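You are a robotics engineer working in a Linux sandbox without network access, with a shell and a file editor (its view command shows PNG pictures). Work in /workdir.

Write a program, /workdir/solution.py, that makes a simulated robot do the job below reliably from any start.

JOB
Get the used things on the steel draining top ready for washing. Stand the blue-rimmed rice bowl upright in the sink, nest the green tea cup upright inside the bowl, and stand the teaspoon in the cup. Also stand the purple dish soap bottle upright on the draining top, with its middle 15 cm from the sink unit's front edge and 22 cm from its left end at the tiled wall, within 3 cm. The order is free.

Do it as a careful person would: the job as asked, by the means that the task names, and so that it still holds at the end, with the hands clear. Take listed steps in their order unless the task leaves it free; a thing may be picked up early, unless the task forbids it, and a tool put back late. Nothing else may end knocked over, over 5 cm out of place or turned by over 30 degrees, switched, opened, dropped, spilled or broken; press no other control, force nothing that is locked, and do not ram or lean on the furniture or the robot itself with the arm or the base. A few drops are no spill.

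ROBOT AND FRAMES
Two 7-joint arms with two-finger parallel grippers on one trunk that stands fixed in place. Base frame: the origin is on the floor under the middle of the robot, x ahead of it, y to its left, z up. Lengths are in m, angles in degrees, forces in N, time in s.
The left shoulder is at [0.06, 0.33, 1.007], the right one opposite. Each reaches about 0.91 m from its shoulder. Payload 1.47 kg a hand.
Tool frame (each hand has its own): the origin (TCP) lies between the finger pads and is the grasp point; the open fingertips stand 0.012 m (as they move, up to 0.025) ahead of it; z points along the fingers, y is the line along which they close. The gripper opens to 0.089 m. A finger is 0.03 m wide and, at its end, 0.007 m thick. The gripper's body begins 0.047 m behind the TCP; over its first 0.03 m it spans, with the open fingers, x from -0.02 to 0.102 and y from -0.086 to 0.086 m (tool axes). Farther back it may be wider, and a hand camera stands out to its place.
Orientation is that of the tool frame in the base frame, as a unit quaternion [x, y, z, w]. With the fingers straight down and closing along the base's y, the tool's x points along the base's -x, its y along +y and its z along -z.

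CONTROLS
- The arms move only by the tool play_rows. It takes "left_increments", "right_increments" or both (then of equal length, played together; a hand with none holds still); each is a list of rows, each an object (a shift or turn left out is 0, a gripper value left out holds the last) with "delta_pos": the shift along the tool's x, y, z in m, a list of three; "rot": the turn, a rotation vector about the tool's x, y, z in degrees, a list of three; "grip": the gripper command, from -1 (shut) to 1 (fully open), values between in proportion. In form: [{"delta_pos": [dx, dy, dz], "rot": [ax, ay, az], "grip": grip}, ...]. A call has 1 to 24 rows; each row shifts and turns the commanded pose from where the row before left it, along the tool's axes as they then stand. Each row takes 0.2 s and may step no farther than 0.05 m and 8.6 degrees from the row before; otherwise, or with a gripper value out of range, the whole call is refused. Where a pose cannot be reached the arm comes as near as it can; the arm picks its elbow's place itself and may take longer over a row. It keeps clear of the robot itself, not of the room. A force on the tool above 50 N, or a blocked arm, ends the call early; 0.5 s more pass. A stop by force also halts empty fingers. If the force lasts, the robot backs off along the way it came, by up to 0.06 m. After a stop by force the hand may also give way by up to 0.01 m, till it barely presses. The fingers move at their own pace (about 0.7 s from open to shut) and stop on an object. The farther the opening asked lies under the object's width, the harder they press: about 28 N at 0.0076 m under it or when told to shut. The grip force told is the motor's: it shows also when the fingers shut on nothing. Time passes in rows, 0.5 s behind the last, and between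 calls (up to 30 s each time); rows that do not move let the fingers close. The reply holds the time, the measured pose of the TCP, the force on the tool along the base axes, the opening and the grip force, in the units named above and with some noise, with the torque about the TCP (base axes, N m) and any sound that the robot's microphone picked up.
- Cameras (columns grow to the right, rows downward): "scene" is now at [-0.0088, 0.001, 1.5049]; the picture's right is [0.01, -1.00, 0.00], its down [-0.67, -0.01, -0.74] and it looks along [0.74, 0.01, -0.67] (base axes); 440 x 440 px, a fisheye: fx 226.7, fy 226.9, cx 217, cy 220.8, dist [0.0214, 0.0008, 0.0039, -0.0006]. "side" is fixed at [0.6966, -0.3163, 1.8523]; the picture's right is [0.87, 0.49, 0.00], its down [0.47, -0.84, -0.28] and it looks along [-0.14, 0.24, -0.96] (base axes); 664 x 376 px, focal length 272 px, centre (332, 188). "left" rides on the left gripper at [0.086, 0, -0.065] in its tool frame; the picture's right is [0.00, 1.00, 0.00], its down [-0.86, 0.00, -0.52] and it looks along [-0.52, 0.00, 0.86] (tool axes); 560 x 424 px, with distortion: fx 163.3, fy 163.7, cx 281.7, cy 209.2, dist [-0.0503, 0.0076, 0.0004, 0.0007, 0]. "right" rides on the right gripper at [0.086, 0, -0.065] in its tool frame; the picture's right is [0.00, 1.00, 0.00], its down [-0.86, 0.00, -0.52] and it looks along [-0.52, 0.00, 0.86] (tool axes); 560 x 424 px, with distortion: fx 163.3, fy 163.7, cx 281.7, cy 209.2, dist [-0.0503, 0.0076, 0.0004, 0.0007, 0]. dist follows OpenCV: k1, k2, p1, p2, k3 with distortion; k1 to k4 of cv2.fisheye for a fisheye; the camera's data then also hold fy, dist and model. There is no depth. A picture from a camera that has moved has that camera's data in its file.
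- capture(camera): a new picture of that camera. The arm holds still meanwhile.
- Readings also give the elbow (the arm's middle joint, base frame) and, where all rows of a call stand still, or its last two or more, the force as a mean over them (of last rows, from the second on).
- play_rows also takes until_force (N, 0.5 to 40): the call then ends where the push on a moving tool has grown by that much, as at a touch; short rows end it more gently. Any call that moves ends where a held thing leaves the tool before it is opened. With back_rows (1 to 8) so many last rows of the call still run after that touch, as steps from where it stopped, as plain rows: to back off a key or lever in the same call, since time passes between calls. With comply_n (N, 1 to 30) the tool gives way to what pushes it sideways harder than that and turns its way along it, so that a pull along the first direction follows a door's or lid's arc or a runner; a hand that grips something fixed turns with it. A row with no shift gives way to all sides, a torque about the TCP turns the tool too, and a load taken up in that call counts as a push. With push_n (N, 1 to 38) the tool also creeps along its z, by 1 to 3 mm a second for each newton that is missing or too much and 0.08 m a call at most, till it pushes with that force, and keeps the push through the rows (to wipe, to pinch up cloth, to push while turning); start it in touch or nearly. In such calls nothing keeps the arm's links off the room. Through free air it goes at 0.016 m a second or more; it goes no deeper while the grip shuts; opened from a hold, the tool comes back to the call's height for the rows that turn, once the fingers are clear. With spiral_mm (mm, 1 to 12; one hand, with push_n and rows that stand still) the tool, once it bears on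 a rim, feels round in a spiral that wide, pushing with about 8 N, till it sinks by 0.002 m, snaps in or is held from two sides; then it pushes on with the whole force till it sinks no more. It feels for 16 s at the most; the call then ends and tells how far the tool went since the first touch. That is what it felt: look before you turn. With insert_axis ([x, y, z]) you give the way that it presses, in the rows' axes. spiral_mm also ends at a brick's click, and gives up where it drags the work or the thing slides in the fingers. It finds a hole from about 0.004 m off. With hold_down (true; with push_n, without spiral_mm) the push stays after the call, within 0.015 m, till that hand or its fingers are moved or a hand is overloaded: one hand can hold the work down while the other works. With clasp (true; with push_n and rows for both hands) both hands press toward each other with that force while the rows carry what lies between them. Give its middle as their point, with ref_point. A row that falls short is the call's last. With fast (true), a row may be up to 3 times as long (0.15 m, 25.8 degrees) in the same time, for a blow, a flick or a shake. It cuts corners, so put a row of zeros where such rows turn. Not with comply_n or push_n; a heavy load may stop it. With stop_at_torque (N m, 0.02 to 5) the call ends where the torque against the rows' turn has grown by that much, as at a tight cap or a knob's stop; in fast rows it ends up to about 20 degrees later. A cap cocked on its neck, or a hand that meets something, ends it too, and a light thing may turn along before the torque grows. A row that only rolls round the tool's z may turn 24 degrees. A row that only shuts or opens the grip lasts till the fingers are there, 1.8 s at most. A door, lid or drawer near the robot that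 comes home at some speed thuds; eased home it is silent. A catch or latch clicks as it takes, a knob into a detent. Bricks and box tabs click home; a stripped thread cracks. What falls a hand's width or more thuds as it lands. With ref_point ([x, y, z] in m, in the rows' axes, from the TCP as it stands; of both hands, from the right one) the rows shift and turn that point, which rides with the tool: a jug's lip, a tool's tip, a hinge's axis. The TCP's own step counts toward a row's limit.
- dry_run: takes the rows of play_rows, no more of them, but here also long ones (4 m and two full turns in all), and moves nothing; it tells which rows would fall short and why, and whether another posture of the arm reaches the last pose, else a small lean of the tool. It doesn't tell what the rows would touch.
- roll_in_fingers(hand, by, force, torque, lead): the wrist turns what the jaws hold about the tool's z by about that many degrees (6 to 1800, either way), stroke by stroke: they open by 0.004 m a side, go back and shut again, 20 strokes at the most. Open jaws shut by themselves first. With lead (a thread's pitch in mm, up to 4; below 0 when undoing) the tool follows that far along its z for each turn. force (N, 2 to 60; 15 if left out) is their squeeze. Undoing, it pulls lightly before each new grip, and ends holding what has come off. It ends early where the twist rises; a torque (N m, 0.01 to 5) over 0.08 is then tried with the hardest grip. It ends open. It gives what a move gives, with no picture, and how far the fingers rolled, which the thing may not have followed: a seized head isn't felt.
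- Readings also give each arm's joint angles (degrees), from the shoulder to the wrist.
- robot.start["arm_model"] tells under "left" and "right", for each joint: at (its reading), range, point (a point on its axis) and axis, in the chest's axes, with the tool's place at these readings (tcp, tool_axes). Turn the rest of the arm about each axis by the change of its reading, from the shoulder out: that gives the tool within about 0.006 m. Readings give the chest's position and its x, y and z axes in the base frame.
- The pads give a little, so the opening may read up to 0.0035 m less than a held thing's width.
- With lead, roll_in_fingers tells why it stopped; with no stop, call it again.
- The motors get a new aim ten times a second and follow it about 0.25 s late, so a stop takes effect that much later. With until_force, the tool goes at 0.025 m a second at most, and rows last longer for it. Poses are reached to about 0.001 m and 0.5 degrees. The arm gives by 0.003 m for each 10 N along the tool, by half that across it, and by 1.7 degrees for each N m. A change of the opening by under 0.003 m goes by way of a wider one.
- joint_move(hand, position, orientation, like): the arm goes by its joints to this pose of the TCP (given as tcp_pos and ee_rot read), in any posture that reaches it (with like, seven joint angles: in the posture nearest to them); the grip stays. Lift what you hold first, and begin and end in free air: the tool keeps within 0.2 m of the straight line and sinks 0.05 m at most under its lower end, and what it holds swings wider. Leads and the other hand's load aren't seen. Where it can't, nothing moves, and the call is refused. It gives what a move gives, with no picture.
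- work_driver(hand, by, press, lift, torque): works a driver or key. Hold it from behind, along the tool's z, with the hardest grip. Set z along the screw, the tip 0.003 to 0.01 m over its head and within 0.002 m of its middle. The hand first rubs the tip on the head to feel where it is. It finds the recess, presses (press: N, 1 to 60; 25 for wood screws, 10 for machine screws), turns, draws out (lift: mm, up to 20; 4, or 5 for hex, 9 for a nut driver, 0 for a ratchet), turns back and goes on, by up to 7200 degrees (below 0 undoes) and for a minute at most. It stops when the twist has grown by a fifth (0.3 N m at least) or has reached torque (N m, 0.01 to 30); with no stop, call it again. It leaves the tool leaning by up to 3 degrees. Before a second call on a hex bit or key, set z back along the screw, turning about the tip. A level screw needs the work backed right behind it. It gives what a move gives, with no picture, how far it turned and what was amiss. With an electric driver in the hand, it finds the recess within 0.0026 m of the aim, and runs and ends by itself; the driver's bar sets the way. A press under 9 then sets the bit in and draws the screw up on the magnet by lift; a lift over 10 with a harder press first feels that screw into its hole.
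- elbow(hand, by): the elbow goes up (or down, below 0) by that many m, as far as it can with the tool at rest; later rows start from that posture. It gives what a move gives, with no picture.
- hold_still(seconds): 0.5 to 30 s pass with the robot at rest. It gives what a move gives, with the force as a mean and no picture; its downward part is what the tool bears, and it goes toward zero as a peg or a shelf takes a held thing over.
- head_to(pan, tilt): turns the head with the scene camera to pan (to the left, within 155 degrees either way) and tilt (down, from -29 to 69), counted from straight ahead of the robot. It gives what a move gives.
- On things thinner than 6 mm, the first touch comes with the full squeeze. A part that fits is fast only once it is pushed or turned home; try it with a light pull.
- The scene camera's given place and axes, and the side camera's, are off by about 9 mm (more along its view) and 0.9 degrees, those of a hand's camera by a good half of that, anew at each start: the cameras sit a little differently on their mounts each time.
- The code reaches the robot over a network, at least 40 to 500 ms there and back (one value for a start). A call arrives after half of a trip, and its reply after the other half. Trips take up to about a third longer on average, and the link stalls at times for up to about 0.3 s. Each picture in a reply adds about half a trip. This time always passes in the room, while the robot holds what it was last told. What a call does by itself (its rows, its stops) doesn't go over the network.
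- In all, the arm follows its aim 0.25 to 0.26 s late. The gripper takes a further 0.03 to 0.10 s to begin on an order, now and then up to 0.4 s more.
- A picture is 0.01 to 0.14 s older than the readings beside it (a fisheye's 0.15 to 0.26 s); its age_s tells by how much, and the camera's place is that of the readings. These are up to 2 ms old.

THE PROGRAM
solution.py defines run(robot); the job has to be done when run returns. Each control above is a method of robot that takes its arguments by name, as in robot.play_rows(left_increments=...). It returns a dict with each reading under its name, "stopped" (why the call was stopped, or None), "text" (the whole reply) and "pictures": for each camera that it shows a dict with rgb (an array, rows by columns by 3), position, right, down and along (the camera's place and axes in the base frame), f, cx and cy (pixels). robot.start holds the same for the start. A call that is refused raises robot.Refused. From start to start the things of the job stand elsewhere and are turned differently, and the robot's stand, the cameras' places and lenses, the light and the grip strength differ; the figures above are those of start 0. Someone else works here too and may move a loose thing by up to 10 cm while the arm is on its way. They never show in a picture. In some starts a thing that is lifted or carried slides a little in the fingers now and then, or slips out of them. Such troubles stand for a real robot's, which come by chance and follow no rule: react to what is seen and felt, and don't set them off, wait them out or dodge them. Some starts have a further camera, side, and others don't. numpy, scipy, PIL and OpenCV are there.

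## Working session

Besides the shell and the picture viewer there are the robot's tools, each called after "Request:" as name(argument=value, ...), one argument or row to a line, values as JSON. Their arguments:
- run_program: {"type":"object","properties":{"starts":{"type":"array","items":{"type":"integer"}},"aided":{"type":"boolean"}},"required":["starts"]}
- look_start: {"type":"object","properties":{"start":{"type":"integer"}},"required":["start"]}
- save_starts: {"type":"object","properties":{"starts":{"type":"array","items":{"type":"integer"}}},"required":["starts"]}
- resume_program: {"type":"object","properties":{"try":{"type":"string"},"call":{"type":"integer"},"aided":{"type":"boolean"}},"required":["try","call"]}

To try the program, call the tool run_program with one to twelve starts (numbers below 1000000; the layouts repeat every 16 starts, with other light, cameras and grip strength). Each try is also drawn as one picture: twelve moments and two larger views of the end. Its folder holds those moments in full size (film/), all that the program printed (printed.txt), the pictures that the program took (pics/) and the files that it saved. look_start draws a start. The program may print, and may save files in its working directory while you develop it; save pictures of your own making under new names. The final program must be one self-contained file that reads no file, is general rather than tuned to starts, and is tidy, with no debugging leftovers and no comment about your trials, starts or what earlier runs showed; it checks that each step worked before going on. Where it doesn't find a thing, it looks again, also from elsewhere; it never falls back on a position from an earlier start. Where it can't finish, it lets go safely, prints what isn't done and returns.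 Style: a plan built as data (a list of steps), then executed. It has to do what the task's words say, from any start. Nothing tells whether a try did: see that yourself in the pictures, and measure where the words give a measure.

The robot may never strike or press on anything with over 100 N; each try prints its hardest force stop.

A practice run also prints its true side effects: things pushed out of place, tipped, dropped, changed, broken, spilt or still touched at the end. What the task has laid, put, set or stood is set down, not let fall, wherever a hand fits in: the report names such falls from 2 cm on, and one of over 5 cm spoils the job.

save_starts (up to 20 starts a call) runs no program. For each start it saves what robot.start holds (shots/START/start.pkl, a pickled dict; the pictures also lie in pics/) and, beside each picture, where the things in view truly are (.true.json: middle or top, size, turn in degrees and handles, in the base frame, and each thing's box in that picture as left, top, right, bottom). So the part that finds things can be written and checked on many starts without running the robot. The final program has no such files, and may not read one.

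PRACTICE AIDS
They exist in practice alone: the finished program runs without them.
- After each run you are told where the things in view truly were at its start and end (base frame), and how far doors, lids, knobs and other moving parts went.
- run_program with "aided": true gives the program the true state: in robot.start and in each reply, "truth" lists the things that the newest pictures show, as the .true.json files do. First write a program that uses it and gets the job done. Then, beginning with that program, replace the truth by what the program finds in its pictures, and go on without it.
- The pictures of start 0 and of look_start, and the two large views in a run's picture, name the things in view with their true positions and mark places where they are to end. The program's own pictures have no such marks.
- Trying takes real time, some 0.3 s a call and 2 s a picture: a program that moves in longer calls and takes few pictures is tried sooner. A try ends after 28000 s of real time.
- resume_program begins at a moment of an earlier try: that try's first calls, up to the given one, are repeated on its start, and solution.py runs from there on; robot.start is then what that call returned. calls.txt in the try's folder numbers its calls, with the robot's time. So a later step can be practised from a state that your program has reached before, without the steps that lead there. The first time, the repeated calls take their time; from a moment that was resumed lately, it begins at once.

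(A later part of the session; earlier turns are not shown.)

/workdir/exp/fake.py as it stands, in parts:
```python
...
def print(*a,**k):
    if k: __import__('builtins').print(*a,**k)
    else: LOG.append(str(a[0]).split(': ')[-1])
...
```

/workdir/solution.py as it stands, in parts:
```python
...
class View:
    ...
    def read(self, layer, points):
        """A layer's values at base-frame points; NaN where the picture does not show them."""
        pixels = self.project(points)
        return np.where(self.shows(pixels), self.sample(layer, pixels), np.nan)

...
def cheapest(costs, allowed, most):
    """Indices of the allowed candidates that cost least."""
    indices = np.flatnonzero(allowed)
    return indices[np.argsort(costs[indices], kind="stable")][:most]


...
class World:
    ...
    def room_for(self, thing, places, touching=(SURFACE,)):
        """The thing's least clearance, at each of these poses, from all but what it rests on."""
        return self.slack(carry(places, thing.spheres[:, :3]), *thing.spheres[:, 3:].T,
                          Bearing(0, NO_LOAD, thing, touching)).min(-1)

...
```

```bash
cd /workdir && cat src/70_handling.py
```

```text
# ---------------------------------------------------------------- ways to hold each thing

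class Grip:
    """The tool's pose in the thing's frame, the fingers' width before and in the hold, and a cost.

    Where the height matters most, the fingertips find it by touch.
    """

    def __init__(self, tool, open_width, width, cost, by_touch=False):
        self.tool, self.in_hand = tool, inverse(tool)
        self.open, self.width, self.cost, self.by_touch = open_width, width, cost, by_touch

    def holds(self, opening):
        return max(0.4 * self.width - 0.001, self.width - 0.011) < opening < self.width + 0.012


def bowl_grips():
    """One finger inside and one outside the rim, along the sloping wall."""
    on_wall = shift([0, BOWL_RIM[0] - 0.002, BOWL_RIM[1]]) @ turn(AHEAD, -24)
    return [Grip(turn(UP, round_by) @ on_wall @ tool_attitude(side, lean) @ shift(0.003 * UP),
                 0.04, 0.005, abs(lean) / 60)
            for round_by, side, lean in combinations(range(0, 360, 15), (0, 180), (-20, 0, 20)).T]


def cup_grips():
    """Across the outside near the rim or, just to carry it as it lies, lower down or from rim to foot."""
    across = [Grip(shift((0.07 - 0.00012 * abs(lean)) * UP) @ tool_attitude(heading, lean),
                   OPEN - 0.01 * (abs(lean) > 60), 0.064, abs(lean) / 100 + (not -45 <= lean <= 90))
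              for heading, lean in combinations(range(0, 360, 10), (-90, -70, -45, -20, 0, 20, 45, 60, 75, 90, 110)).T]
    leans = np.outer((-1, 1), range(50, 140, 20)).ravel()
    lower = [Grip(shift(height * UP) @ tool_attitude(heading, lean) @ shift(-0.008 * UP), OPEN - 0.01, 0.06,
                  1.9 - 10 * height + abs(abs(lean) - 90) / 150)
             for heading, lean, height in combinations(range(0, 360, 10), leans, (0.04, 0.022)).T]
    along = [Grip(turn(UP, round_by) @ shift([0.012, 0, CUP_RIM[1] / 2]) @ turn(LEFT, 90) @ tool_attitude(side, 0),
                  OPEN, CUP_RIM[1], 2)
             for round_by, side in combinations(range(0, 360, 10), (90, 270)).T]
    return across + lower + along


def bottle_grips():
    """Across the body or, where no finger fits beside that, across the short cap."""
    body = [Grip(shift(height * UP) @ tool_attitude(heading, side * lean) @ shift(-back * UP), width + 0.02, width,
                 abs(lean - 60) / 150 + 8 * (0.128 - height) + 30 * (back - 0.01))
            for heading, side, lean, height, back in combinations(
                range(0, 360, 90), (-1, 1), range(45, 135, 15), (0.128, 0.1, 0.075, 0.05), (0.01, 0.019)).T
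            for width in [2 * BOTTLE_HALF[int(heading % 180 == 0)]]]
    cap = [Grip(shift(0.153 * UP) @ tool_attitude(heading, lean) @ shift([0.015 * np.sign(lean), 0, -0.021]),
                0.044, 2 * CAP_RADIUS, 2 + abs(abs(lean) - 60) / 150)
           for heading, lean in combinations(range(0, 360, 15), (-60, 30, 45, 60, 75)).T]
    return body + cap


def spoon_grips():
    """Across the handle, the fingertips on the ground; leant toward the scoop it can be stood up."""
    width = 0.024
    return [Grip(shift(along * AHEAD) @ tool_attitude(heading, lean) @ inverse(lowest_tip(width, lean)), width, 0.008,
                 abs(lean - 25) / 60 + 10 * (along + 0.035) + heading / 250, by_touch=True)
            for heading, lean, along in combinations((0, 180), (-20, 0, 12, 20, 30, 45), (-0.035, -0.02)).T]


def presses(thing):
    """Shut fingertips on top of a lying thing, best with an edge across it and not at its ends."""
    ends, grips = carry(thing.pose, thing.ends), []
    for share, extra in ((0.08, 1.5), (0.25, 0), (0.45, 0), (0.65, 0), (0.85, 1.5)):
        above = ends[0] + share * (ends[1] - ends[0]) + 0.05 * UP
        spot = inverse(thing.pose) @ shift(above - thing.distance(above) * UP)
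        for heading, lean, roll in combinations(range(0, 360, 20), (0, 20, 40), (-30, 0, 30)).T:
            tool = spot @ tool_attitude(heading, lean, roll) @ inverse(lowest_tip(0, lean, roll))
            cost = extra + (lean + abs(roll)) / 100 + 0.5 * bool(lean and roll)
            grips.append(Grip(tool, 0, 0, cost, by_touch=True))
    return grips


def lowest_tip(width, lean, roll=0):
    """The shift from the TCP to the lowest point of the fingertips."""
    return shift([-0.015 * np.sign(lean), (width / 2 + 0.007) * np.sign(roll), fingertip_reach(width)])


GRIPS = {"bowl": bowl_grips, "cup": cup_grips, "bottle": bottle_grips, "spoon": spoon_grips}


# ---------------------------------------------------------------- taking a thing from here to there

STANDOFF = 0.07                         # from where the fingers go straight in
FIRST_LIFT, LIFT = 0.012, 0.02          # to try the hold, and then to carry
OVER_PLACE, LAST_LOOK = 0.09, 0.015     # heights from which a place is looked at
ON_SURFACE, IN_DISH = 0.025, 0.01       # how far below or above a place its touch may come
MOST_SLIDE = 0.006                      # in the fingers, before a thing is gripped anew
DEAR_ROUTE = 2.0                        # cost of a route for which further grips are weighed

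# Poses in which a thing may be set down, what each costs, and what it may touch there.
Places = namedtuple("Places", "poses costs touching")
Lift = namedtuple("Lift", "raised lifted height posture cost")
Route = namedtuple("Route", "stops down cost")
Pick = namedtuple("Pick", "grip posture cost")


def at_height(thing, tools, in_hand, height):
    """The tool poses moved up or down till the thing's lowest point is at that height."""
    return shift((height - thing.lowest(tools @ in_hand))[..., None] * UP) @ tools


def lifts(arm, joints, thing, in_hand, grip):
    """Ways to lift the held thing off its ground and on to a few heights, clear of walls and of what hangs above it."""
    world, lifting = arm.world, Bearing(grip.width, NO_LOAD, thing, [SURFACE])
    here = arm.model.forward(joints[None])[0]
    low = max(thing.lowest(here @ in_hand), SINK_FLOOR)
    middle = world.on_unit(carry(here @ in_hand, thing.middle))
    off_walls = np.clip(middle, (0, RIGHT_END + 0.06, 0), (0.43, LEFT_END - 0.08, 2)) - middle
    dodges = np.vstack([0 * UP, circle(0.08, 0, 12), circle(0.16, 0, 12)])
    aside = shift((off_walls + dodges) @ world.unit[:3, :3].T) @ here
    raised = np.broadcast_to(at_height(thing, here, in_hand, low + LIFT), aside.shape)
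    for height in [low + LIFT, low + OVER_PLACE] + [TOP + LIFT, TOP + OVER_PLACE] * int(low < TOP - OVER_PLACE):
        lifted = at_height(thing, aside, in_hand, height)
        room = [world.room_for(thing, blend(raised, lifted, share) @ in_hand) for share in np.linspace(0, 1, 9)]
        clear = np.flatnonzero((np.min(room, 0) >= np.minimum(room[0], 0)) | ~dodges.any(1))
        ways = Rehearsal.going_on(arm, joints, 15 * np.linalg.norm(dodges, axis=1)).keep(clear)
        for way in itertools.islice(ways.leg(raised, lifting).leg(lifted, lifting), 1):
            yield Lift(raised[0], lifted[way.index], height, way.end, way.cost + 4 * (height - low))


def plan_route(arm, joints, thing, in_hand, grip, places):
    """The best way to carry the thing, held in this posture, to one of the places; None if there is none."""
    world, holding = arm.world, Bearing(grip.width, thing.carried(in_hand), thing)
    setting, leaving = holding._replace(touching=places.touching), Bearing(grip.open, NO_LOAD, thing, places.touching)
    here, downs = arm.model.forward(joints[None])[0], places.poses @ inverse(in_hand)
    costs = places.costs + apart(here, downs)[1] / 400
    roomy = cheapest(costs, np.minimum(arm.hand_slack(downs, setting), arm.hand_slack(downs, leaving)) > 0, 60)
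    reachable = Rehearsal.starting_at(arm, downs[roomy], costs[roomy], setting, joints).index
    usable = list(dict.fromkeys(roomy[reachable]))[:12]
    ways_up = usable and list(lifts(arm, joints, thing, in_hand, grip))
    if not ways_up:
        return None
    twists = (0, -80, 80) if apart(here, downs[usable])[1].max() > 120 else (0,)
    choice, way_up, detour, twist = combinations(usable, range(len(ways_up)), (0, 1), twists).astype(int)
    raised, lifted, height, postures, lift_costs = (np.array(part)[way_up] for part in zip(*ways_up))
    downs, costs = downs[choice], costs[choice] + lift_costs + 0.1 * detour + np.abs(twist) / 400
    over = at_height(thing, downs, in_hand, np.maximum(height, thing.lowest(downs @ in_hand) + LIFT))
    via = blend(lifted, over, 0.3)
    via[twist != 0, :3, :3] = (turn(UP, twist) @ lifted)[twist != 0, :3, :3]
    forward = np.minimum(0.17 - world.on_unit(via[:, :3, 3])[:, 0], 0) * detour
    via = at_height(thing, shift(forward[:, None] * world.unit[:3, 0]) @ via, in_hand, height)
    rehearsal = Rehearsal.going_on(arm, postures, costs).leg(via, holding).leg(over, holding)
    rehearsal.leg(downs, setting).leg(downs @ shift(-STANDOFF * UP), leaving)
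    routes = (Route([raised[k], lifted[k], via[k], over[k]], downs[k], cost + awkwardness(end))
              for k, _, end, cost in rehearsal)
    return min(routes, key=lambda route: route.cost, default=None)


def tools_for(thing, grips):
    return thing.pose @ np.array([grip.tool for grip in grips])


def approaches(arm, thing, grips, most):
    """A rehearsal of the fingers coming to the thing, for the best of these grips; they are equally wide open.

    Nothing else may be where the fingers shut.
    """
    tools = tools_for(thing, grips)
    costs = np.array([grip.cost for grip in grips]) + arm.world.random.uniform(0, 0.05, len(grips))
    bearing = Bearing(grips[0].open, touching=[SURFACE, thing.name])
    shut = Bearing(grips[0].width, NO_LOAD, thing, [SURFACE])
    slack = np.where((tools[:, 2, 2] < 0) & (arm.hand_slack(tools, shut) > 0), arm.hand_slack(tools, bearing), -1)
    usable = cheapest(costs + np.exp(-np.maximum(slack, 0) / 0.008), slack > 0, most)
    rehearsal = Rehearsal.starting_at(arm, tools[usable] @ shift(-STANDOFF * UP), costs[usable], Bearing(bearing.width))
    rehearsal.index = usable[rehearsal.index]
    return rehearsal.leg(tools, bearing)


def plan_pick(arm, thing, places):
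    """The best way to grip the thing so that it can be taken to the places; without a grip if there is none."""
    every_grip, options = GRIPS[thing.name](), []
    for width in {grip.open for grip in every_grip}:
        grips = [grip for grip in every_grip if grip.open == width]
        lifted = shift(FIRST_LIFT * UP) @ tools_for(thing, grips)
        ways = approaches(arm, thing, grips, 90).leg(lifted, Bearing(grips[0].width, NO_LOAD, thing, [SURFACE]))
        options += [(grips[way.index], way) for way in ways]
    picks, tried = [], []
    for grip, (_, start, end, cost) in sorted(options, key=lambda pair: pair[1].cost):
        hopeful = len(picks) < 4 or all(pick.cost > cost + DEAR_ROUTE for pick in picks)
        known = any(grip is other and np.abs(end - joints).max() < 0.6 for other, joints in tried)
        if hopeful and not known and len(tried) < 30:
            tried.append((grip, end))
            route = plan_route(arm, end, thing, grip.in_hand, grip, places)
            if route:
                picks.append(Pick(grip, start, cost + route.cost))
    return min(picks, key=lambda pick: pick.cost, default=Pick(None, None, np.inf))


def roomier_shifts(world, thing):
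    """Level shifts that leave a lying thing on its ground with more room above it, the best first."""
    heading, length = combinations(range(0, 360, 30), (0.04, 0.07, 0.1))
    shifts = shift((turn(UP, heading)[:, :3, 0] * length[:, None]))
    ends = carry(np.concatenate([[np.eye(4)], shifts]) @ thing.pose, thing.ends)
    above = ends[:, :, None] + np.outer((0.1, 0.2, 0.3), UP)
    room = np.minimum(world.slack(above, 0, 0, Bearing(0, carried=thing)), 0.1).mean((1, 2))
    below = world.on_unit(ends[1:]) * [1, 1, 0] + (thing.lowest(thing.pose) - 0.03) * UP
    borne = (surface_distance(below) < -0.02) & (inside_drain(below) < 0)
    clear = np.min([world.room_for(thing, blend(np.eye(4), shifts, share) @ thing.pose) for share in (0.4, 0.7, 1)], 0)
    return shifts[cheapest(0.03 * length - room[1:], borne.all(1) & (clear > 0) & (room[1:] > room[0] + 0.003), 12)]


def spots_on_top(world, thing):
    """Places on the draining top to set a thing down, upright or as it lay, and take it anew; best pointing left."""
    rests = np.array([np.eye(4)] + [rest for rest in [thing.rest_near(thing.pose)] if tilt_of(rest) > 0])
    rests[:, :2, 3] -= carry(rests, thing.middle[None])[:, 0, :2]
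    x, y, yaw, lying = combinations((0.09, 0.15, 0.21), (0.25, 0.31, 0.38), range(0, 360, 30), range(len(rests)))
    costs = 4 * np.hypot(x - 0.17, y - 0.28) + 1.5 * (1 - np.sin(np.radians(yaw))) + 3 * lying
    spots = world.unit @ shift(np.column_stack([x, y, 0 * x + TOP])) @ turn(UP, yaw)
    return Places(spots @ rests[lying.astype(int)], costs, [SURFACE])


def reach_for(arm, thing, grip, posture):
    """Bring the fingers to the thing, looking again on the way; tells whether they got there."""
    arm.set_width(grip.open)
    arm.travel(posture)
    look_before_taking(arm, thing)
    target = thing.pose @ grip.tool
    bearing = Bearing(grip.open, touching=[SURFACE, thing.name])
    Rehearsal.going_on(arm, arm.joints, np.zeros(1)).leg(target[None], bearing).best(f"the {thing.name}")
    arm.follow(target @ shift(-STANDOFF * UP), pace=CAREFUL)
    if grip.by_touch:
        arm.feel(shift(0.004 * UP) @ target)
        arm.feel(shift(-0.005 * UP) @ target, step=0.001)
        return apart(arm.tool, target)[0] < 0.007
    arm.feel(target)
    return apart(arm.tool, target)[0] < 0.004 and arm.world.bears_out(arm.world.picture(arm), thing)


def pick_up(arm, thing, pick):
    """Bring the open fingers round the thing and shut them."""
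    grip = pick.grip
    if not (reach_for(arm, thing, grip, pick.posture) and grip.holds(arm.set_width(grip.width + 0.004, 0))):
        let_go(arm, thing, grip.open, upset=True)
        raise Trouble(f"the fingers did not get hold of the {thing.name}")
    arm.held, arm.grip = thing, grip
    arm.in_hand = grip.in_hand if grip.by_touch else inverse(arm.tool) @ thing.pose


def draw_out(arm, thing):
    """Press on a lying thing and draw it to where it has more room; tells whether there was a way to."""
    grips = presses(thing)
    pressing, tools = approaches(arm, thing, grips, 60), tools_for(thing, grips)
    for move in roomier_shifts(arm.world, thing):
        for way in copy.copy(pressing).leg(move @ tools, Bearing(0, NO_LOAD, thing, [SURFACE])):
            if reach_for(arm, thing, grips[way.index], way.start):
                start, poses = arm.tool, [blend(arm.aim, move @ arm.aim, share) for share in np.linspace(0, 1, 20)]
                arm.trace(poses, push_n=5, insert_axis=(-start[2, :3]).tolist())
                arm.aim, thing.pose = arm.tool, shift(difference(start, arm.tool)[0] * [1, 1, 0]) @ thing.pose
            let_go(arm, thing, 0, thing.upset)
            return True
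    return False


def look_before_taking(arm, thing):
    """Make sure, with the hand just before it, that the thing is still about where the grip was planned."""
    world, before, view = arm.world, thing.pose, arm.world.picture(arm)
    if not (world.study(view, thing) or world.bears_out(view, thing)):
        raise Moved(f"the {thing.name} is not to be seen where it was")
    alike = thing.pose @ thing.spins
    thing.pose = alike[np.argmin(apart(alike, before)[1])]
    distance, angle = apart(before, thing.pose)
    if distance > 0.012 or angle > 15:
        raise Moved(f"the {thing.name} is not where it was")


def let_go(arm, thing, width, upset):
    """Open the fingers and draw them back from the thing."""
    if arm.held:
        thing.pose = arm.tool @ arm.in_hand
    thing.doubt, thing.upset, arm.held = np.inf, upset, None
    arm.set_width(min(arm.reading("opening") + 0.008, width), width)
    back = -arm.aim[:3, 2]
    ways = np.array([far * way for far in (STANDOFF, STANDOFF / 2) for way in (back, unit(back + UP), UP)])
    bearing = Bearing(width, NO_LOAD, thing, [SURFACE, *arm.world.things])
    for way in Rehearsal.going_on(arm, arm.joints, 2.0 * np.arange(len(ways))).leg(shift(ways) @ arm.aim, bearing):
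        arm.follow(shift(ways[way.index]) @ arm.aim, pace=CAREFUL)
        break


def try_hold(arm):
    """Lift the held thing a little and look at it; if it has slid in the fingers, put it back."""
    thing, before = arm.held, arm.in_hand
    arm.follow(shift(FIRST_LIFT * UP) @ arm.aim, pace=SLOW)
    arm.world.check_hold(arm)
    sunk = (arm.tool - arm.tool @ arm.in_hand @ inverse(before))[2, 3]
    if sunk > MOST_SLIDE and arm.feel(shift(-FIRST_LIFT * UP) @ arm.aim, force=2.5, step=0.002):
        let_go(arm, thing, arm.grip.open, thing.upset)
        raise Trouble(f"the {thing.name} has slid in the fingers")


def set_down(arm, places_now):
    """Carry what the hand holds to one of its places, lower it till it touches, and let it go."""
    thing = arm.held
    try_hold(arm)
    places = places_now()
    route = plan_route(arm, arm.joints, thing, arm.in_hand, arm.grip, places)
    if route is None:
        raise NoRoute(f"no clear way to carry the {thing.name}")
    arm.follow(*route.stops, pace=CAREFUL)
    if arm.aim[2, 3] > route.down[2, 3] + OVER_PLACE + 0.01:
        arm.follow(shift(OVER_PLACE * UP) @ route.down, pace=CAREFUL)
    down, touched = line_up(arm, places_now, route.down), False
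    if arm.aim[2, 3] > down[2, 3] + LAST_LOOK + 0.01:
        touched = arm.feel(shift(LAST_LOOK * UP) @ down)
        down = down if touched else line_up(arm, places_now, down)
    leeway = ON_SURFACE if SURFACE in places.touching else IN_DISH
    touched = touched or arm.feel(shift(-leeway * UP) @ down, force=2.5, step=0.002)
    dbg("   touch", touched, round(arm.tool[2, 3] - down[2, 3], 4))
    if arm.tool[2, 3] > down[2, 3] + leeway:
        raise Blocked(f"the {thing.name} met something above its place")
    let_go(arm, thing, arm.grip.open, upset=thing.upset and thing is arm.world.spoon)


def set_aside(arm):
    """Set the held thing on a free spot of the top; where no straight way leads there, first go by the joints."""
    spots = spots_on_top(arm.world, arm.held)
    try:
        set_down(arm, lambda: spots)
    except Blocked:
        set_down_here(arm)
    except NoRoute:
        arm.go_to_one_of(shift(OVER_PLACE * UP) @ spots.poses @ inverse(arm.in_hand), spots.costs, "a free spot")
        raise


def set_down_here(arm):
    """Lower the held thing onto whatever lies below it."""
    if not arm.feel(at_height(arm.held, arm.aim, arm.in_hand, SINK_FLOOR - ON_SURFACE)):
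        raise Trouble(f"there is nothing under the {arm.held.name}")
    let_go(arm, arm.held, arm.grip.open, upset=True)


def line_up(arm, places_now, planned):
    """Look at the held thing and its place and bring it right above that; tells the tool's pose down there."""
    arm.world.check_hold(arm)
    downs = places_now().poses @ inverse(arm.in_hand)
    distance, angle = apart(planned, downs)
    nearest = np.argmin(distance + angle / 500)
    if distance[nearest] > 0.025 or angle[nearest] > 20:
        raise Moved(f"the {arm.held.name} is not above its place")
    down = downs[nearest]
    arm.follow(shift(max(arm.aim[2, 3] - down[2, 3], LAST_LOOK) * UP) @ down, pace=SLOW)
    return down
```

```bash
cd /workdir && cat src/60_world.py && cat final.sh
```

```text
# ---------------------------------------------------------------- what is known of the scene

GOOD_MATCH, FAIR_MATCH, POOR_MATCH = 0.8, 0.5, 0.4      # share of a coloured outline that a picture bears out
SURE_SPOON, FAIR_SPOON = 0.8, 0.55      # scores of a spoon found anywhere, and of one where it was before
SURE_HANDLE, FAIR_HANDLE = 0.55, 0.4    # the same of a spoon that stands in the cup
CLOSE_LOOK, WIDE_LOOK = 0.22, 0.3       # distances of the camera
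SHARP = 0.007                           # doubt of a place that has been seen from close by
MOST_LOOKS = 24                         # in one search for a thing
MOST_HOVER = 0.008                      # by how much a pose that is fitted freely may come out too high
PRESS = 0.003                           # how far a planned touch may overlap


class World:
    """The robot's readings, the sink unit and the things, kept up to date by looking."""

    def __init__(self, robot):
        self.robot, self.readings = robot, dict(robot.start)
        self.random = np.random.default_rng(0)
        self.things = {thing.name: thing for thing in (rice_bowl(), tea_cup(), soap_bottle(), teaspoon())}
        self.bowl, self.cup, self.bottle, self.spoon = self.things.values()
        self.arms = {name: Arm(self, name) for name in ("left", "right")}
        self.unit, self.surveyed = None, False
        self.examined = {}      # the middle of a thing that may lie in any way
        self.just_seen = set()
        for arm in self.arms.values():
            self.view_from(arm, robot.start["pictures"][arm.name])

    def call(self, control, **arguments):
        try:
            reply = getattr(self.robot, control)(**arguments)
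        except self.robot.Refused as refusal:
            raise Refusal(f"{control} was refused: {refusal}") from None
        self.readings.update(reply)
        self.just_seen.clear()
        return reply

    def other_arm(self, arm):
        return next(other for other in self.arms.values() if other is not arm)

    def resting(self):
        """The things whose place is known and that no hand holds."""
        held = [arm.held for arm in self.arms.values()]
        return [thing for thing in self.things.values() if thing.pose is not None and thing not in held]

    def on_unit(self, points):
        return carry(inverse(self.unit), points)

    def slack(self, centres, radii, margins, bearing):
        """Clearance of spheres from the room and the things, beyond their margins."""
        local = self.on_unit(centres)
        gaps = {thing.name: thing.distance(centres) for thing in self.resting() if thing is not bearing.carried}
        gaps.update({thing.name: np.linalg.norm(centres - middle, axis=-1) - thing.radius
                     for thing, middle in self.examined.items() if thing is not bearing.carried})
        gaps[SURFACE] = surface_distance(local)
        nearest = fitting_distance(local)
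        if not self.surveyed:
            nearest = np.minimum(nearest - 0.02, box_distance(local, (0, -1, 0), (1, 1, TOP + 0.19)))
        for name, gap in gaps.items():
            if name in bearing.touching:
                gap[(margins <= FINGER_MARGIN) & (gap > radii - PRESS)] = np.inf
            nearest = np.minimum(nearest, gap)
        return nearest - radii - margins

    def room_for(self, thing, places, touching=(SURFACE,)):
        """The thing's least clearance, at each of these poses, from all but what it rests on."""
        return self.slack(carry(places, thing.spheres[:, :3]), *thing.spheres[:, 3:].T,
                          Bearing(0, NO_LOAD, thing, touching)).min(-1)

    def level_under(self, thing, point):
        """The height of what would bear the thing at this point; NaN off the unit."""
        x, y, _ = self.on_unit(point)
        bowl = self.bowl
        if thing is not bowl and bowl in self.resting() and tilt_of(bowl.pose) < 20:
            if np.linalg.norm((point - bowl.centre)[:2]) < 0.035:
                return bowl.pose[2, 3] + BOWL_FLOOR
        if inside_sink(np.array([x, y, TOP])) > 0:
            return SINK_FLOOR
        return TOP if 0 < x < 0.5 and RIGHT_END < y < LEFT_END else np.nan

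    def picture(self, arm):
        """A new view from the hand; the first ones with it empty also show how its camera sits."""
        self.call("hold_still", seconds=0.5)
        return self.view_from(arm, self.call("capture", camera=arm.name)["pictures"][arm.name])

    @staticmethod
    def view_from(arm, picture):
        view = View(picture, arm)
        if arm.reading("opening") > OPEN - 0.003 and len(arm.empty_views) < 3:
            arm.empty_views.append(view)
            arm.camera_error = camera_error(arm.empty_views)
        return view

    def study(self, view, wanted=None):
        """Note where the view shows the things; tells whether the wanted one was among them."""
        seen = []
        for thing in self.things.values():
            if all(arm.held is not thing for arm in self.arms.values()):
                locate = self.locate_spoon if thing is self.spoon else self.locate_coloured
                found = locate(view, thing, thing is wanted)
                if found is not None:
                    self.note_place(view, thing, found, thing is wanted)
                    seen.append(thing)
        return wanted in seen

    def note_place(self, view, thing, found, wanted):
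        """Take a sighting over, unless it only blurs what a closer one has shown."""
        sight = view.place[:3, 3] - carry(found, thing.middle)
        doubt = 0.02 * np.linalg.norm(sight) / np.sqrt(max(unit(sight)[2], 0.2))
        moved = thing.pose is None or thing.stray(found) > 1.3 * doubt + 0.002
        if doubt < 1.3 * thing.doubt or thing.pose is None or (moved and (wanted or doubt < SHARP)):
            thing.pose, thing.doubt = found, doubt
        if doubt < SHARP:
            self.just_seen.add(thing)

    def levels(self):
        """For the top and the sink's floor: the corner of a grid over it, and the cells where a thing may rest."""
        cells = np.dstack([*np.indices((290, 540)) * PITCH, np.zeros((290, 540))]) + [-0.04, -0.54, 0]
        within = box_distance(cells, (0.005, RIGHT_END, 0), (0.48, LEFT_END, 0)) <= 0
        yield self.unit @ shift(cells[0, 0] + TOP * UP), within & (inside_sink(cells + TOP * UP) < 0.01)
        yield self.unit @ shift(cells[0, 0] + SINK_FLOOR * UP), inside_sink(cells + SINK_FLOOR * UP) > 0

    def settled(self, thing, place):
        """The pose in which the thing would come to rest from there."""
        rest = thing.rest_near(place)
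        middle, level = carry(place, thing.middle), self.level_under(thing, carry(place, thing.middle))
        turned = place[:3, :3] @ rest[:3, :3].T
        resting = turn(UP, heading_of(turned[:2, 0] + [turned[1, 1], -turned[0, 1]])) @ rest
        return shift([*(middle - carry(resting, thing.middle))[:2], TOP if np.isnan(level) else level]) @ resting

    def seen_askew(self, thing):
        """Whether the thing was last seen in none of its ways of resting; one view cannot better such a pose."""
        return thing.pose is not None and thing.doubt < np.inf and thing.stray(self.settled(thing, thing.pose)) > 0.002

    def fit_at_rest(self, views, thing, start):
        """Fit the thing, resting on its ground, about that pose; tells its pose and how well that matches."""
        found, match = fit_outline(views, thing, self.settled(thing, start), [0.05, 0.05, 0, 0, 0, 40])
        borne = abs(thing.lowest(found) - self.level_under(thing, carry(found, thing.middle))) < 0.015
        return found, match * borne

    def without_others(self, view, thing):
        """The view with the other things left out, except the bowl for the cup, which may be in it."""
        return copy.copy(view).hide([carry(other.pose, other.spheres[:, :3]) for other in self.resting()
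                                     if other is not thing and (thing, other) != (self.cup, self.bowl)])

    def locate_coloured(self, view, thing, wanted):
        """The thing's pose as the view shows it, about where it was or standing anywhere, or None."""
        if self.seen_askew(thing) and self.bears_out(view, thing):
            return thing.pose
        fits = []
        for start, needed in self.guesses(view, thing, wanted):
            found, match = self.fit_at_rest([view], thing, start)
            fits += [(found, match)] * int(match >= needed)
            if match >= GOOD_MATCH:
                break
        return max(fits, key=lambda fit: fit[1], default=(None, 0))[0]

    def guesses(self, view, thing, wanted):
        """Poses in which the view might show the thing, likely ones first, and the match that each needs."""
        if thing.pose is not None:
            yield thing.pose, POOR_MATCH
        needed = FAIR_MATCH if wanted or thing.pose is None else GOOD_MATCH
        for level in self.levels():
            if thing is self.bottle:
                starts = [shift(middle) @ turn(UP, yaw) for middle, _ in patches(view, thing, *level)
                          for yaw in range(0, 180, 45)]
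            else:
                starts = standing_dishes(view, thing, *level)
            yield from ((start, needed) for start in starts)

    def locate_spoon(self, view, spoon, wanted):
        """The spoon's pose as the view shows it, standing in the cup or lying somewhere, or None."""
        lay = spoon.pose is not None and tilt_of(spoon.pose) < 30
        if self.cup in self.just_seen and self.cup.pose[2, 3] < TOP - 0.1:
            near = spoon.pose is not None and np.linalg.norm((spoon.centre - self.cup.centre)[:2]) < 0.07
            found, score = standing_spoon(view, self.cup.pose)
            if (near and score > FAIR_HANDLE) or (spoon.pose is None and score > SURE_HANDLE):
                return found
        bare = self.without_others(view, spoon).hide([carry(self.unit, circle(LID_RADIUS, 0.005) + LID)])

        def refined(starts):
            return max((fit_spoon(bare, starts, face) for face in faces_of(spoon)), key=lambda fit: fit[1])

        fits = []
        if lay:
            near = around(self.settled(spoon, spoon.pose), [0.002, 0.002, 0, 0, 0, 3], [4, 4, 0, 0, 0, 2])
            found, score = refined(near)
            if score > SURE_SPOON:
                return found
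            fits += [(found, score)] * int(wanted and score > FAIR_SPOON)
        if wanted or spoon.pose is None:
            for level in self.levels():
                guesses = [refined(start[None]) for start in lying_spoons(bare, *level)]
                fits += [fit for fit in guesses if fit[1] > SURE_SPOON]
        return max(fits, key=lambda fit: fit[1], default=(None, 0))[0]

    def bears_out(self, view, thing):
        """Whether as much of the thing as the view shows lies where the thing was last seen."""
        if thing is self.spoon:
            near = around(thing.pose, [0.001, 0.001, 0, 0, 0, 1.5], [2, 3, 0, 0, 0, 1])
            edges = spoon_edges(self.without_others(view, thing), np.vstack([near @ face for face in faces_of(thing)]))
            return mean_shown(edges, 20).max() > FAIR_SPOON
        return outline_matches(view, thing, thing.pose, 4)[1] > POOR_MATCH

    def check_hold(self, arm):
        """Make sure that the hand still holds its thing, and see how that sits in the fingers now."""
        thing, view = arm.held, self.picture(arm)
        if not arm.grip.holds(arm.reading("opening")):
            raise Trouble(f"the {thing.name} has slipped out of the fingers")
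        start = view.tool @ arm.in_hand
        found, match = spoon_in_fingers(view, start) if thing is self.spoon else coloured_in_fingers(view, thing, start)
        if match > FAIR_MATCH:
            arm.in_hand = inverse(view.tool) @ found
        thing.pose, thing.doubt = arm.tool @ arm.in_hand, np.inf
        self.study(view.hide([carry(view.tool @ arm.in_hand, thing.spheres[:, :3])]))
        return match

    def look_at(self, arm, point, distance, earlier=(), thing=None):
        """Take the hand's camera where it has a clear view of the point, not near where earlier views were taken."""
        heading, lean, far = combinations(range(0, 360, 30), (-35, -15, 5, 20, 35, 55), (distance, 1.25 * distance))
        tools = tool_attitude(heading, lean)
        sight = (tools @ CAMERA_MOUNT @ turn(AHEAD, 8))[:, :3, 2]
        eyes = point - far[:, None] * sight
        tools = shift(eyes - (tools @ CAMERA_MOUNT)[:, :3, 3]) @ tools
        lines = point - np.linspace(0.05, distance, 12)[:, None] * sight[:, None]
        blocked = self.slack(lines, 0.015, 0, Bearing(0, carried=thing)).min(1) < 0
        costs = 2.0 * blocked + 0.8 * (1 + sight[:, 2]) + 2 * (far - distance)
        for view in earlier:
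            costs += 2 * np.exp(-(np.linalg.norm(eyes - view.place[:3, 3], axis=1) / (0.5 * distance)) ** 2)
        arm.go_to_one_of(tools, costs, "a viewpoint")
        arm.open_wide()
        return self.picture(arm)

    def search_spots(self, arm, thing):
        """Points to look at for a lost thing: all over the unit and, for the spoon, under the bowl's rim."""
        spots = list(carry(self.unit, [(0.2, 0.3, TOP), (0.22, -0.1, 0.68), (0.3, -0.35, TOP)]))
        spots = spots[::-1] if arm.name == "right" else spots
        covered = thing is self.spoon and self.bowl in self.resting()
        return spots + (list(carry(self.bowl.pose, circle(0.04, 0, 6))) if covered else []) + spots

    def find(self, arm, thing):
        """Look at the thing from close by; where it isn't seen, look again from elsewhere."""
        spots, views = self.search_spots(arm, thing), []
        while len(views) < MOST_LOOKS and (spots or thing.pose is not None):
            if thing.pose is None:
                views.append(self.look_at(arm, spots.pop(0), WIDE_LOOK, views))
            else:
                distance = WIDE_LOOK if thing.colour and thing.upset else CLOSE_LOOK
                views.append(self.look_at(arm, thing.centre, distance, views, thing))
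            seen = self.study(views[-1], thing)
            if thing.colour and (thing.upset or (not seen and len(views) > 1)):
                middle = thing.centre if seen else self.track_down(arm, thing, views)
                if middle is not None and self.examine(arm, thing, middle, views):
                    return
            elif thing in self.just_seen:
                return
            if not seen and len(views) > 2:
                thing.pose = None
        raise Trouble(f"the {thing.name} is nowhere to be seen")

    def track_down(self, arm, thing, views):
        """Where the last view shows the thing's colour, look once more from above; tells where that is, or None."""
        bare = self.without_others(views[-1], thing)
        found = [patch for level in self.levels() for patch in patches(bare, thing, *level)]
        if not found:
            return None
        x, y, z = max(found, key=lambda patch: patch[1])[0]
        views.append(self.look_at(arm, np.array([x, y, max(z, TOP)]), WIDE_LOOK, views, thing))
        cells = np.moveaxis(np.mgrid[0:0.48:0.01, RIGHT_END:LEFT_END:0.01, SINK_FLOOR:TOP + 0.15:0.01], 0, -1)
        return where_colour_meets([self.without_others(view, thing) for view in views], thing,
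                                  carry(self.unit, cells), surface_distance(cells) > 0)

    def examine(self, arm, thing, middle, views):
        """Add views of a point from three sides and learn how the thing lies there; tells whether it does."""
        sides, self.examined = [], {thing: middle}
        try:
            for _ in range(3):
                sides.append(self.look_at(arm, middle, CLOSE_LOOK, sides, thing))
        finally:
            self.examined = {}
        views += sides
        found, match = fit_any_attitude(sides, thing, middle, self.random)
        if match < FAIR_MATCH:
            return False
        alike = (cap_foremost(sides, found) if thing is self.bottle else found) @ thing.spins
        askew = alike[np.argmax((alike[:, 2, :3] @ thing.rests[:, 2, :3].T).max(1))]
        hovering = self.room_for(thing, askew, touching=()) + FINGER_MARGIN
        askew = shift(-np.clip(hovering, 0, MOST_HOVER) * UP) @ askew
        at_rest, rest_match = self.fit_at_rest(sides, thing, askew)
        thing.pose, thing.doubt = at_rest if rest_match > match - 0.06 else askew, SHARP / 2
        return True
#!/bin/sh
cd /workdir; cat src/*.py | grep -v '^ *dbg(' > solution.py; python -m py_compile solution.py
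```

```bash
cd /workdir && cat src/80_plan.py
```

```text
# ---------------------------------------------------------------- the job

SOAP_SPOT = np.array([0.152, LEFT_END - 0.222, TOP])
SINK_SPOTS = [(0.17, -0.10), (0.17, -0.2), (0.2, -0.02), (0.2, -0.29)]
HEAD_TURNS = [(0, 45), (0, 60), (20, 45), (-20, 45)]
UNIT_SEEN = 0.22    # score of a sink unit that is really there
UPRIGHT = 10        # degrees
AWKWARD = 3.0       # cost of a pick for which other ways are weighed
CRAMPED = 3.3       # cost of a pick that is better made elsewhere
MOST_TRIES = 10
ROUNDS = 2          # the last round checks that every step still holds


def in_sink(world):
    spot, yaw = combinations(range(len(SINK_SPOTS)), range(0, 360, 20))
    spots = np.column_stack([np.array(SINK_SPOTS)[spot.astype(int)], 0 * spot + SINK_FLOOR])
    return Places(world.unit @ shift(spots) @ turn(UP, yaw), 1.5 * spot, [SURFACE])


def in_bowl(world):
    yaws = np.arange(0, 360, 20)
    return Places(shift(carry(world.bowl.pose, BOWL_FLOOR * UP)) @ turn(UP, yaws), 0.0 * yaws, ["bowl"])


def in_cup(world):
    yaw, lean = combinations(range(0, 360, 20), (-20, 0, 12, 22))
    floor = shift(carry(world.cup.pose, CUP_FLOOR * UP)) @ turn(UP, yaw) @ shift(np.outer(lean * 0.0003, AHEAD))
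    return Places(floor @ turn(LEFT, 90 - lean) @ shift(-SPOON_TIP), np.abs(np.abs(lean) - 18) / 30, ["cup"])


def on_soap_spot(world):
    yaws = np.arange(0, 360, 20)
    return Places(world.unit @ shift(SOAP_SPOT) @ turn(UP, yaws), 0.0 * yaws, [SURFACE])


def bowl_stands_in_sink(world):
    return tilt_of(world.bowl.pose) < UPRIGHT and abs(world.bowl.pose[2, 3] - SINK_FLOOR) < 0.01


def cup_stands_in_bowl(world):
    return tilt_of(world.cup.pose) < UPRIGHT and apart(in_bowl(world).poses[0], world.cup.pose)[0] < 0.015


def spoon_stands_in_cup(world):
    x, y, z = carry(inverse(world.cup.pose) @ world.spoon.pose, SPOON_TIP)
    return np.hypot(x, y) < CUP_RIM[0] and z < 0.03 and tilt_of(world.spoon.pose) > 40


def soap_stands_on_spot(world):
    miss = world.on_unit(world.bottle.pose[:3, 3]) - SOAP_SPOT
    return tilt_of(world.bottle.pose) < UPRIGHT and np.linalg.norm(miss) < 0.015


# A step: what it is for, the thing, where that may go, how to tell that it is there, and the things that
# must be in their places first.
Step = namedtuple("Step", "aim thing places is_done after", defaults=((),))
PLAN = [
    Step("stand the bowl in the sink", "bowl", in_sink, bowl_stands_in_sink),
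    Step("nest the cup in the bowl", "cup", in_bowl, cup_stands_in_bowl, after=("bowl",)),
    Step("stand the spoon in the cup", "spoon", in_cup, spoon_stands_in_cup, after=("bowl", "cup")),
    Step("stand the soap on the draining top", "bottle", on_soap_spot, soap_stands_on_spot),
]


# ---------------------------------------------------------------- carrying the plan out

def persist(action, subject):
    """Try an action a few times; tells whether it went through."""
    for _ in range(4):
        try:
            action(subject)
            return True
        except Trouble as trouble:
            print(f"{action.__name__}: {trouble}")
    return False


def park(arm):
    """Take the hand up and back, out of the way."""
    side = 1 if arm.name == "left" else -1
    x, y, z, heading = combinations((0.2, 0.26), (0.24, 0.3), (1.16, 1.24), range(0, 360, 30))
    spots = np.column_stack([x, side * y, z])
    if np.linalg.norm(spots - arm.tool[:3, 3], axis=1).min() > 0.02:
        arm.go_to_one_of(shift(spots) @ tool_attitude(heading, 0), 3 * (x - y - z), "the resting place")


def first_views(world):
    """Views that show the sink unit before any arm moves; the head turns till there are some."""
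    pictures, head_turns = world.robot.start["pictures"], list(HEAD_TURNS)
    views = [View(pictures[arm.name], arm) for arm in world.arms.values()] + [View(pictures["scene"])]
    while True:
        world.unit, score = find_unit(views)
        if score > UNIT_SEEN:
            return views
        if not head_turns:
            raise Trouble("the sink unit is nowhere to be seen")
        pan, tilt = head_turns.pop(0)
        world.call("head_to", pan=pan, tilt=tilt)
        views = [View(world.call("capture", camera="scene")["pictures"]["scene"])]


def survey(world):
    """Find the sink unit and the things: roughly from where the cameras are, then from close by."""
    left, right = world.arms.values()
    views = first_views(world)
    close = [world.look_at(right, carry(world.unit, (0.22, -0.25, 0.78)), WIDE_LOOK)]
    park(right)
    for spot in ((0.22, -0.03, 0.78), (0.18, 0.3, TOP)):
        close.append(world.look_at(left, carry(world.unit, spot), WIDE_LOOK))
    world.unit, _ = find_unit(close + close + views, world.unit)
    world.surveyed = True
    for view in close[::-1] + [view for view in views if view.arm]:
        world.study(view)
    world.just_seen.clear()


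def arms_for(world, thing, attempt):
    """Both arms, first the one on the thing's side; they take turns to search for a thing that is lost."""
    on_right = attempt % 2 if thing.pose is None else world.on_unit(thing.centre)[1] < -0.22
    return list(world.arms.values())[::-1 if on_right else 1]


def move(world, step, thing, attempt):
    """Take the thing to its place or, where that is awkward, to a spot from where it is easier.

    A thing that lies where the hand has too little room is only drawn out from there.
    """
    places = step.places(world)
    if world.room_for(thing, places.poses, places.touching).max() < 0:
        raise Trouble(f"the place for the {thing.name} is not free")
    for arm in arms_for(world, thing, 0):
        park(world.other_arm(arm))
        pick = direct = plan_pick(arm, thing, places)
        if direct.cost > AWKWARD:
            aside = plan_pick(arm, thing, spots_on_top(world, thing))
            pick = aside if aside.cost + 1 + attempt / 3 < direct.cost else direct
        cramped = pick.cost > CRAMPED if thing is world.spoon else pick.grip is None
        if cramped and thing.lies_flat and draw_out(arm, thing):
            return
        if pick.grip:
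            pick_up(arm, thing, pick)
            if pick is direct:
                deliver(arm, step)
            else:
                set_aside(arm)
            return
    raise Trouble(f"no clear way to take the {thing.name}")


def deliver(arm, step):
    """Set the held thing on its place or, where it cannot get there, on the top to take it anew."""
    try:
        set_down(arm, lambda: step.places(arm.world))
    except (NoRoute, Blocked):
        set_aside(arm)


def holder(world):
    """The arm that holds a thing, or None. Fingers that have lost theirs are first taken away from it."""
    for arm in world.arms.values():
        thing = arm.held
        if thing and arm.grip.holds(arm.reading("opening")):
            return arm
        if thing:
            let_go(arm, thing, arm.grip.open, upset=True)
            thing.pose = world.settled(thing, thing.pose)
    return None


def free_hands(world):
    """Let go safely of what is still held; tells whether the hands are then empty."""
    for release in (set_aside, set_aside, set_aside, set_down_here):
        try:
            arm = holder(world)
            if arm:
                release(arm)
        except Trouble as trouble:
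            print(f"{release.__name__}: {trouble}")
    return not any(arm.held for arm in world.arms.values())


def carry_out(world, step):
    """Do one step, trying again after trouble; tells whether it is seen to be done.

    An earlier step that it rests on is done again first if that has come undone. A dish or bottle that has fallen
    into its place is taken up and set down properly, if that can be done.
    """
    thing = world.things[step.thing]
    for attempt in range(MOST_TRIES + 1):
        try:
            arm = holder(world)
            if arm:
                deliver(arm, step)
                continue
            arm, other = arms_for(world, thing, attempt)
            if thing.upset or thing not in world.just_seen:
                park(other)
                world.find(arm, thing)
            undone = [earlier for earlier in PLAN if earlier.thing in step.after and not earlier.is_done(world)]
            if undone:
                if carry_out(world, undone[0]):
                    continue
                return False
            set_anew = thing.upset and thing is not world.spoon and attempt < MOST_TRIES / 2
            if step.is_done(world) and not set_anew:
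                thing.upset = False
                return True
            if attempt < MOST_TRIES:
                move(world, step, thing, attempt)
        except Trouble as trouble:
            print(f"{step.aim}: {trouble}")
    return False


def work_through(world):
    """Carry out the steps that can be; tells the things that are then in their places."""
    placed = []
    for step in PLAN:
        if set(step.after) <= set(placed) and free_hands(world) and carry_out(world, step):
            placed.append(step.thing)
    return placed


def run(robot):
    world, placed = World(robot), []
    if persist(survey, world):
        for _ in range(ROUNDS):
            placed = work_through(world)
        free_hands(world)
        for arm in world.arms.values():
            persist(park, arm)
    for step in PLAN:
        print(f"{'Done' if step.thing in placed else 'Not done'}: {step.aim}")
```

```bash
cd /workdir && python - <<'EOF'
p='src/70_handling.py'
s=open(p).read()
a="""    return shifts[cheapest(0.03 * length - room[1:], borne.all(1) & (clear > 0) & (room[1:] > room[0] + 0.003), 12)]
"""
b="""    freeing = clear > min(world.room_for(thing, thing.pose) + 0.003, 0)
    return shifts[cheapest(0.03 * length - room[1:], borne.all(1) & freeing & (room[1:] > room[0] + 0.003), 12)]
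"""
assert s.count(a)==1
open(p,'w').write(s.replace(a,b))
EOF
awk 'length>120' src/*.py; ./final.sh; grep -n 'dbg\|truth\|open(\|TODO' solution.py; python -m pyflakes solution.py 2>&1 | head; md5sum solution.py; wc -l solution.py; cp solution.py cand_v15.py; cp -r src src_v15; head -30 solution.py
```

```text
python3.13: No module named pyflakes
a6556a87b34729dd321350f1afbb2e53  solution.py
2047 solution.py
"""Stack the used bowl, cup and spoon in the sink and stand the soap on the draining top.

Lengths are in metres. Poses are 4 x 4 matrices in the base frame, often many of them stacked.
"""
import copy
import itertools
from collections import namedtuple

import cv2
import numpy as np
from scipy import ndimage
from scipy.optimize import least_squares
from scipy.spatial.transform import Rotation


class Trouble(Exception):
    """Something did not go as planned; the step may be tried again."""


class Moved(Trouble):
    """A thing is not where it was when the move was planned."""


class NoRoute(Trouble):
    """A held thing cannot be carried where it should go."""


class Blocked(Trouble):
    """A held thing has met something before it reached its place."""
```

```bash
cd /workdir && ulimit -v 3000000 && timeout 100 python - <<'EOF'
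import ast, builtins, importlib.util, dis, types
spec=importlib.util.spec_from_file_location('s','solution.py'); m=importlib.util.module_from_spec(spec); spec.loader.exec_module(m)
code=compile(open('solution.py').read(),'s','exec')
used=set()
def walk(c):
    for i in dis.get_instructions(c):
        if i.opname in('LOAD_GLOBAL','LOAD_NAME'):
            used.add(i.argval)
            if not hasattr(m,i.argval) and not hasattr(builtins,i.argval) and i.opname=='LOAD_GLOBAL': print('undefined',i.argval,c.co_name)
    for k in c.co_consts:
        if isinstance(k,types.CodeType): walk(k)
walk(code)
print('unused top-level:',[n for n in vars(m) if not n.startswith('__') and n not in used])
t=ast.parse(open('solution.py').read())
attrs={n.attr for n in ast.walk(t) if isinstance(n,ast.Attribute) and isinstance(n.ctx,ast.Load)}
for c in t.body:
    if isinstance(c,ast.ClassDef):
        print(c.name,[f.name for f in c.body if isinstance(f,ast.FunctionDef) and not f.name.startswith('__') and f.name not in attrs])
EOF
```

```text
unused top-level: ['run']
Trouble []
Moved []
NoRoute []
Blocked []
Refusal []
Thing []
Kinematics []
View []
Arm []
Rehearsal []
World []
Grip []
```

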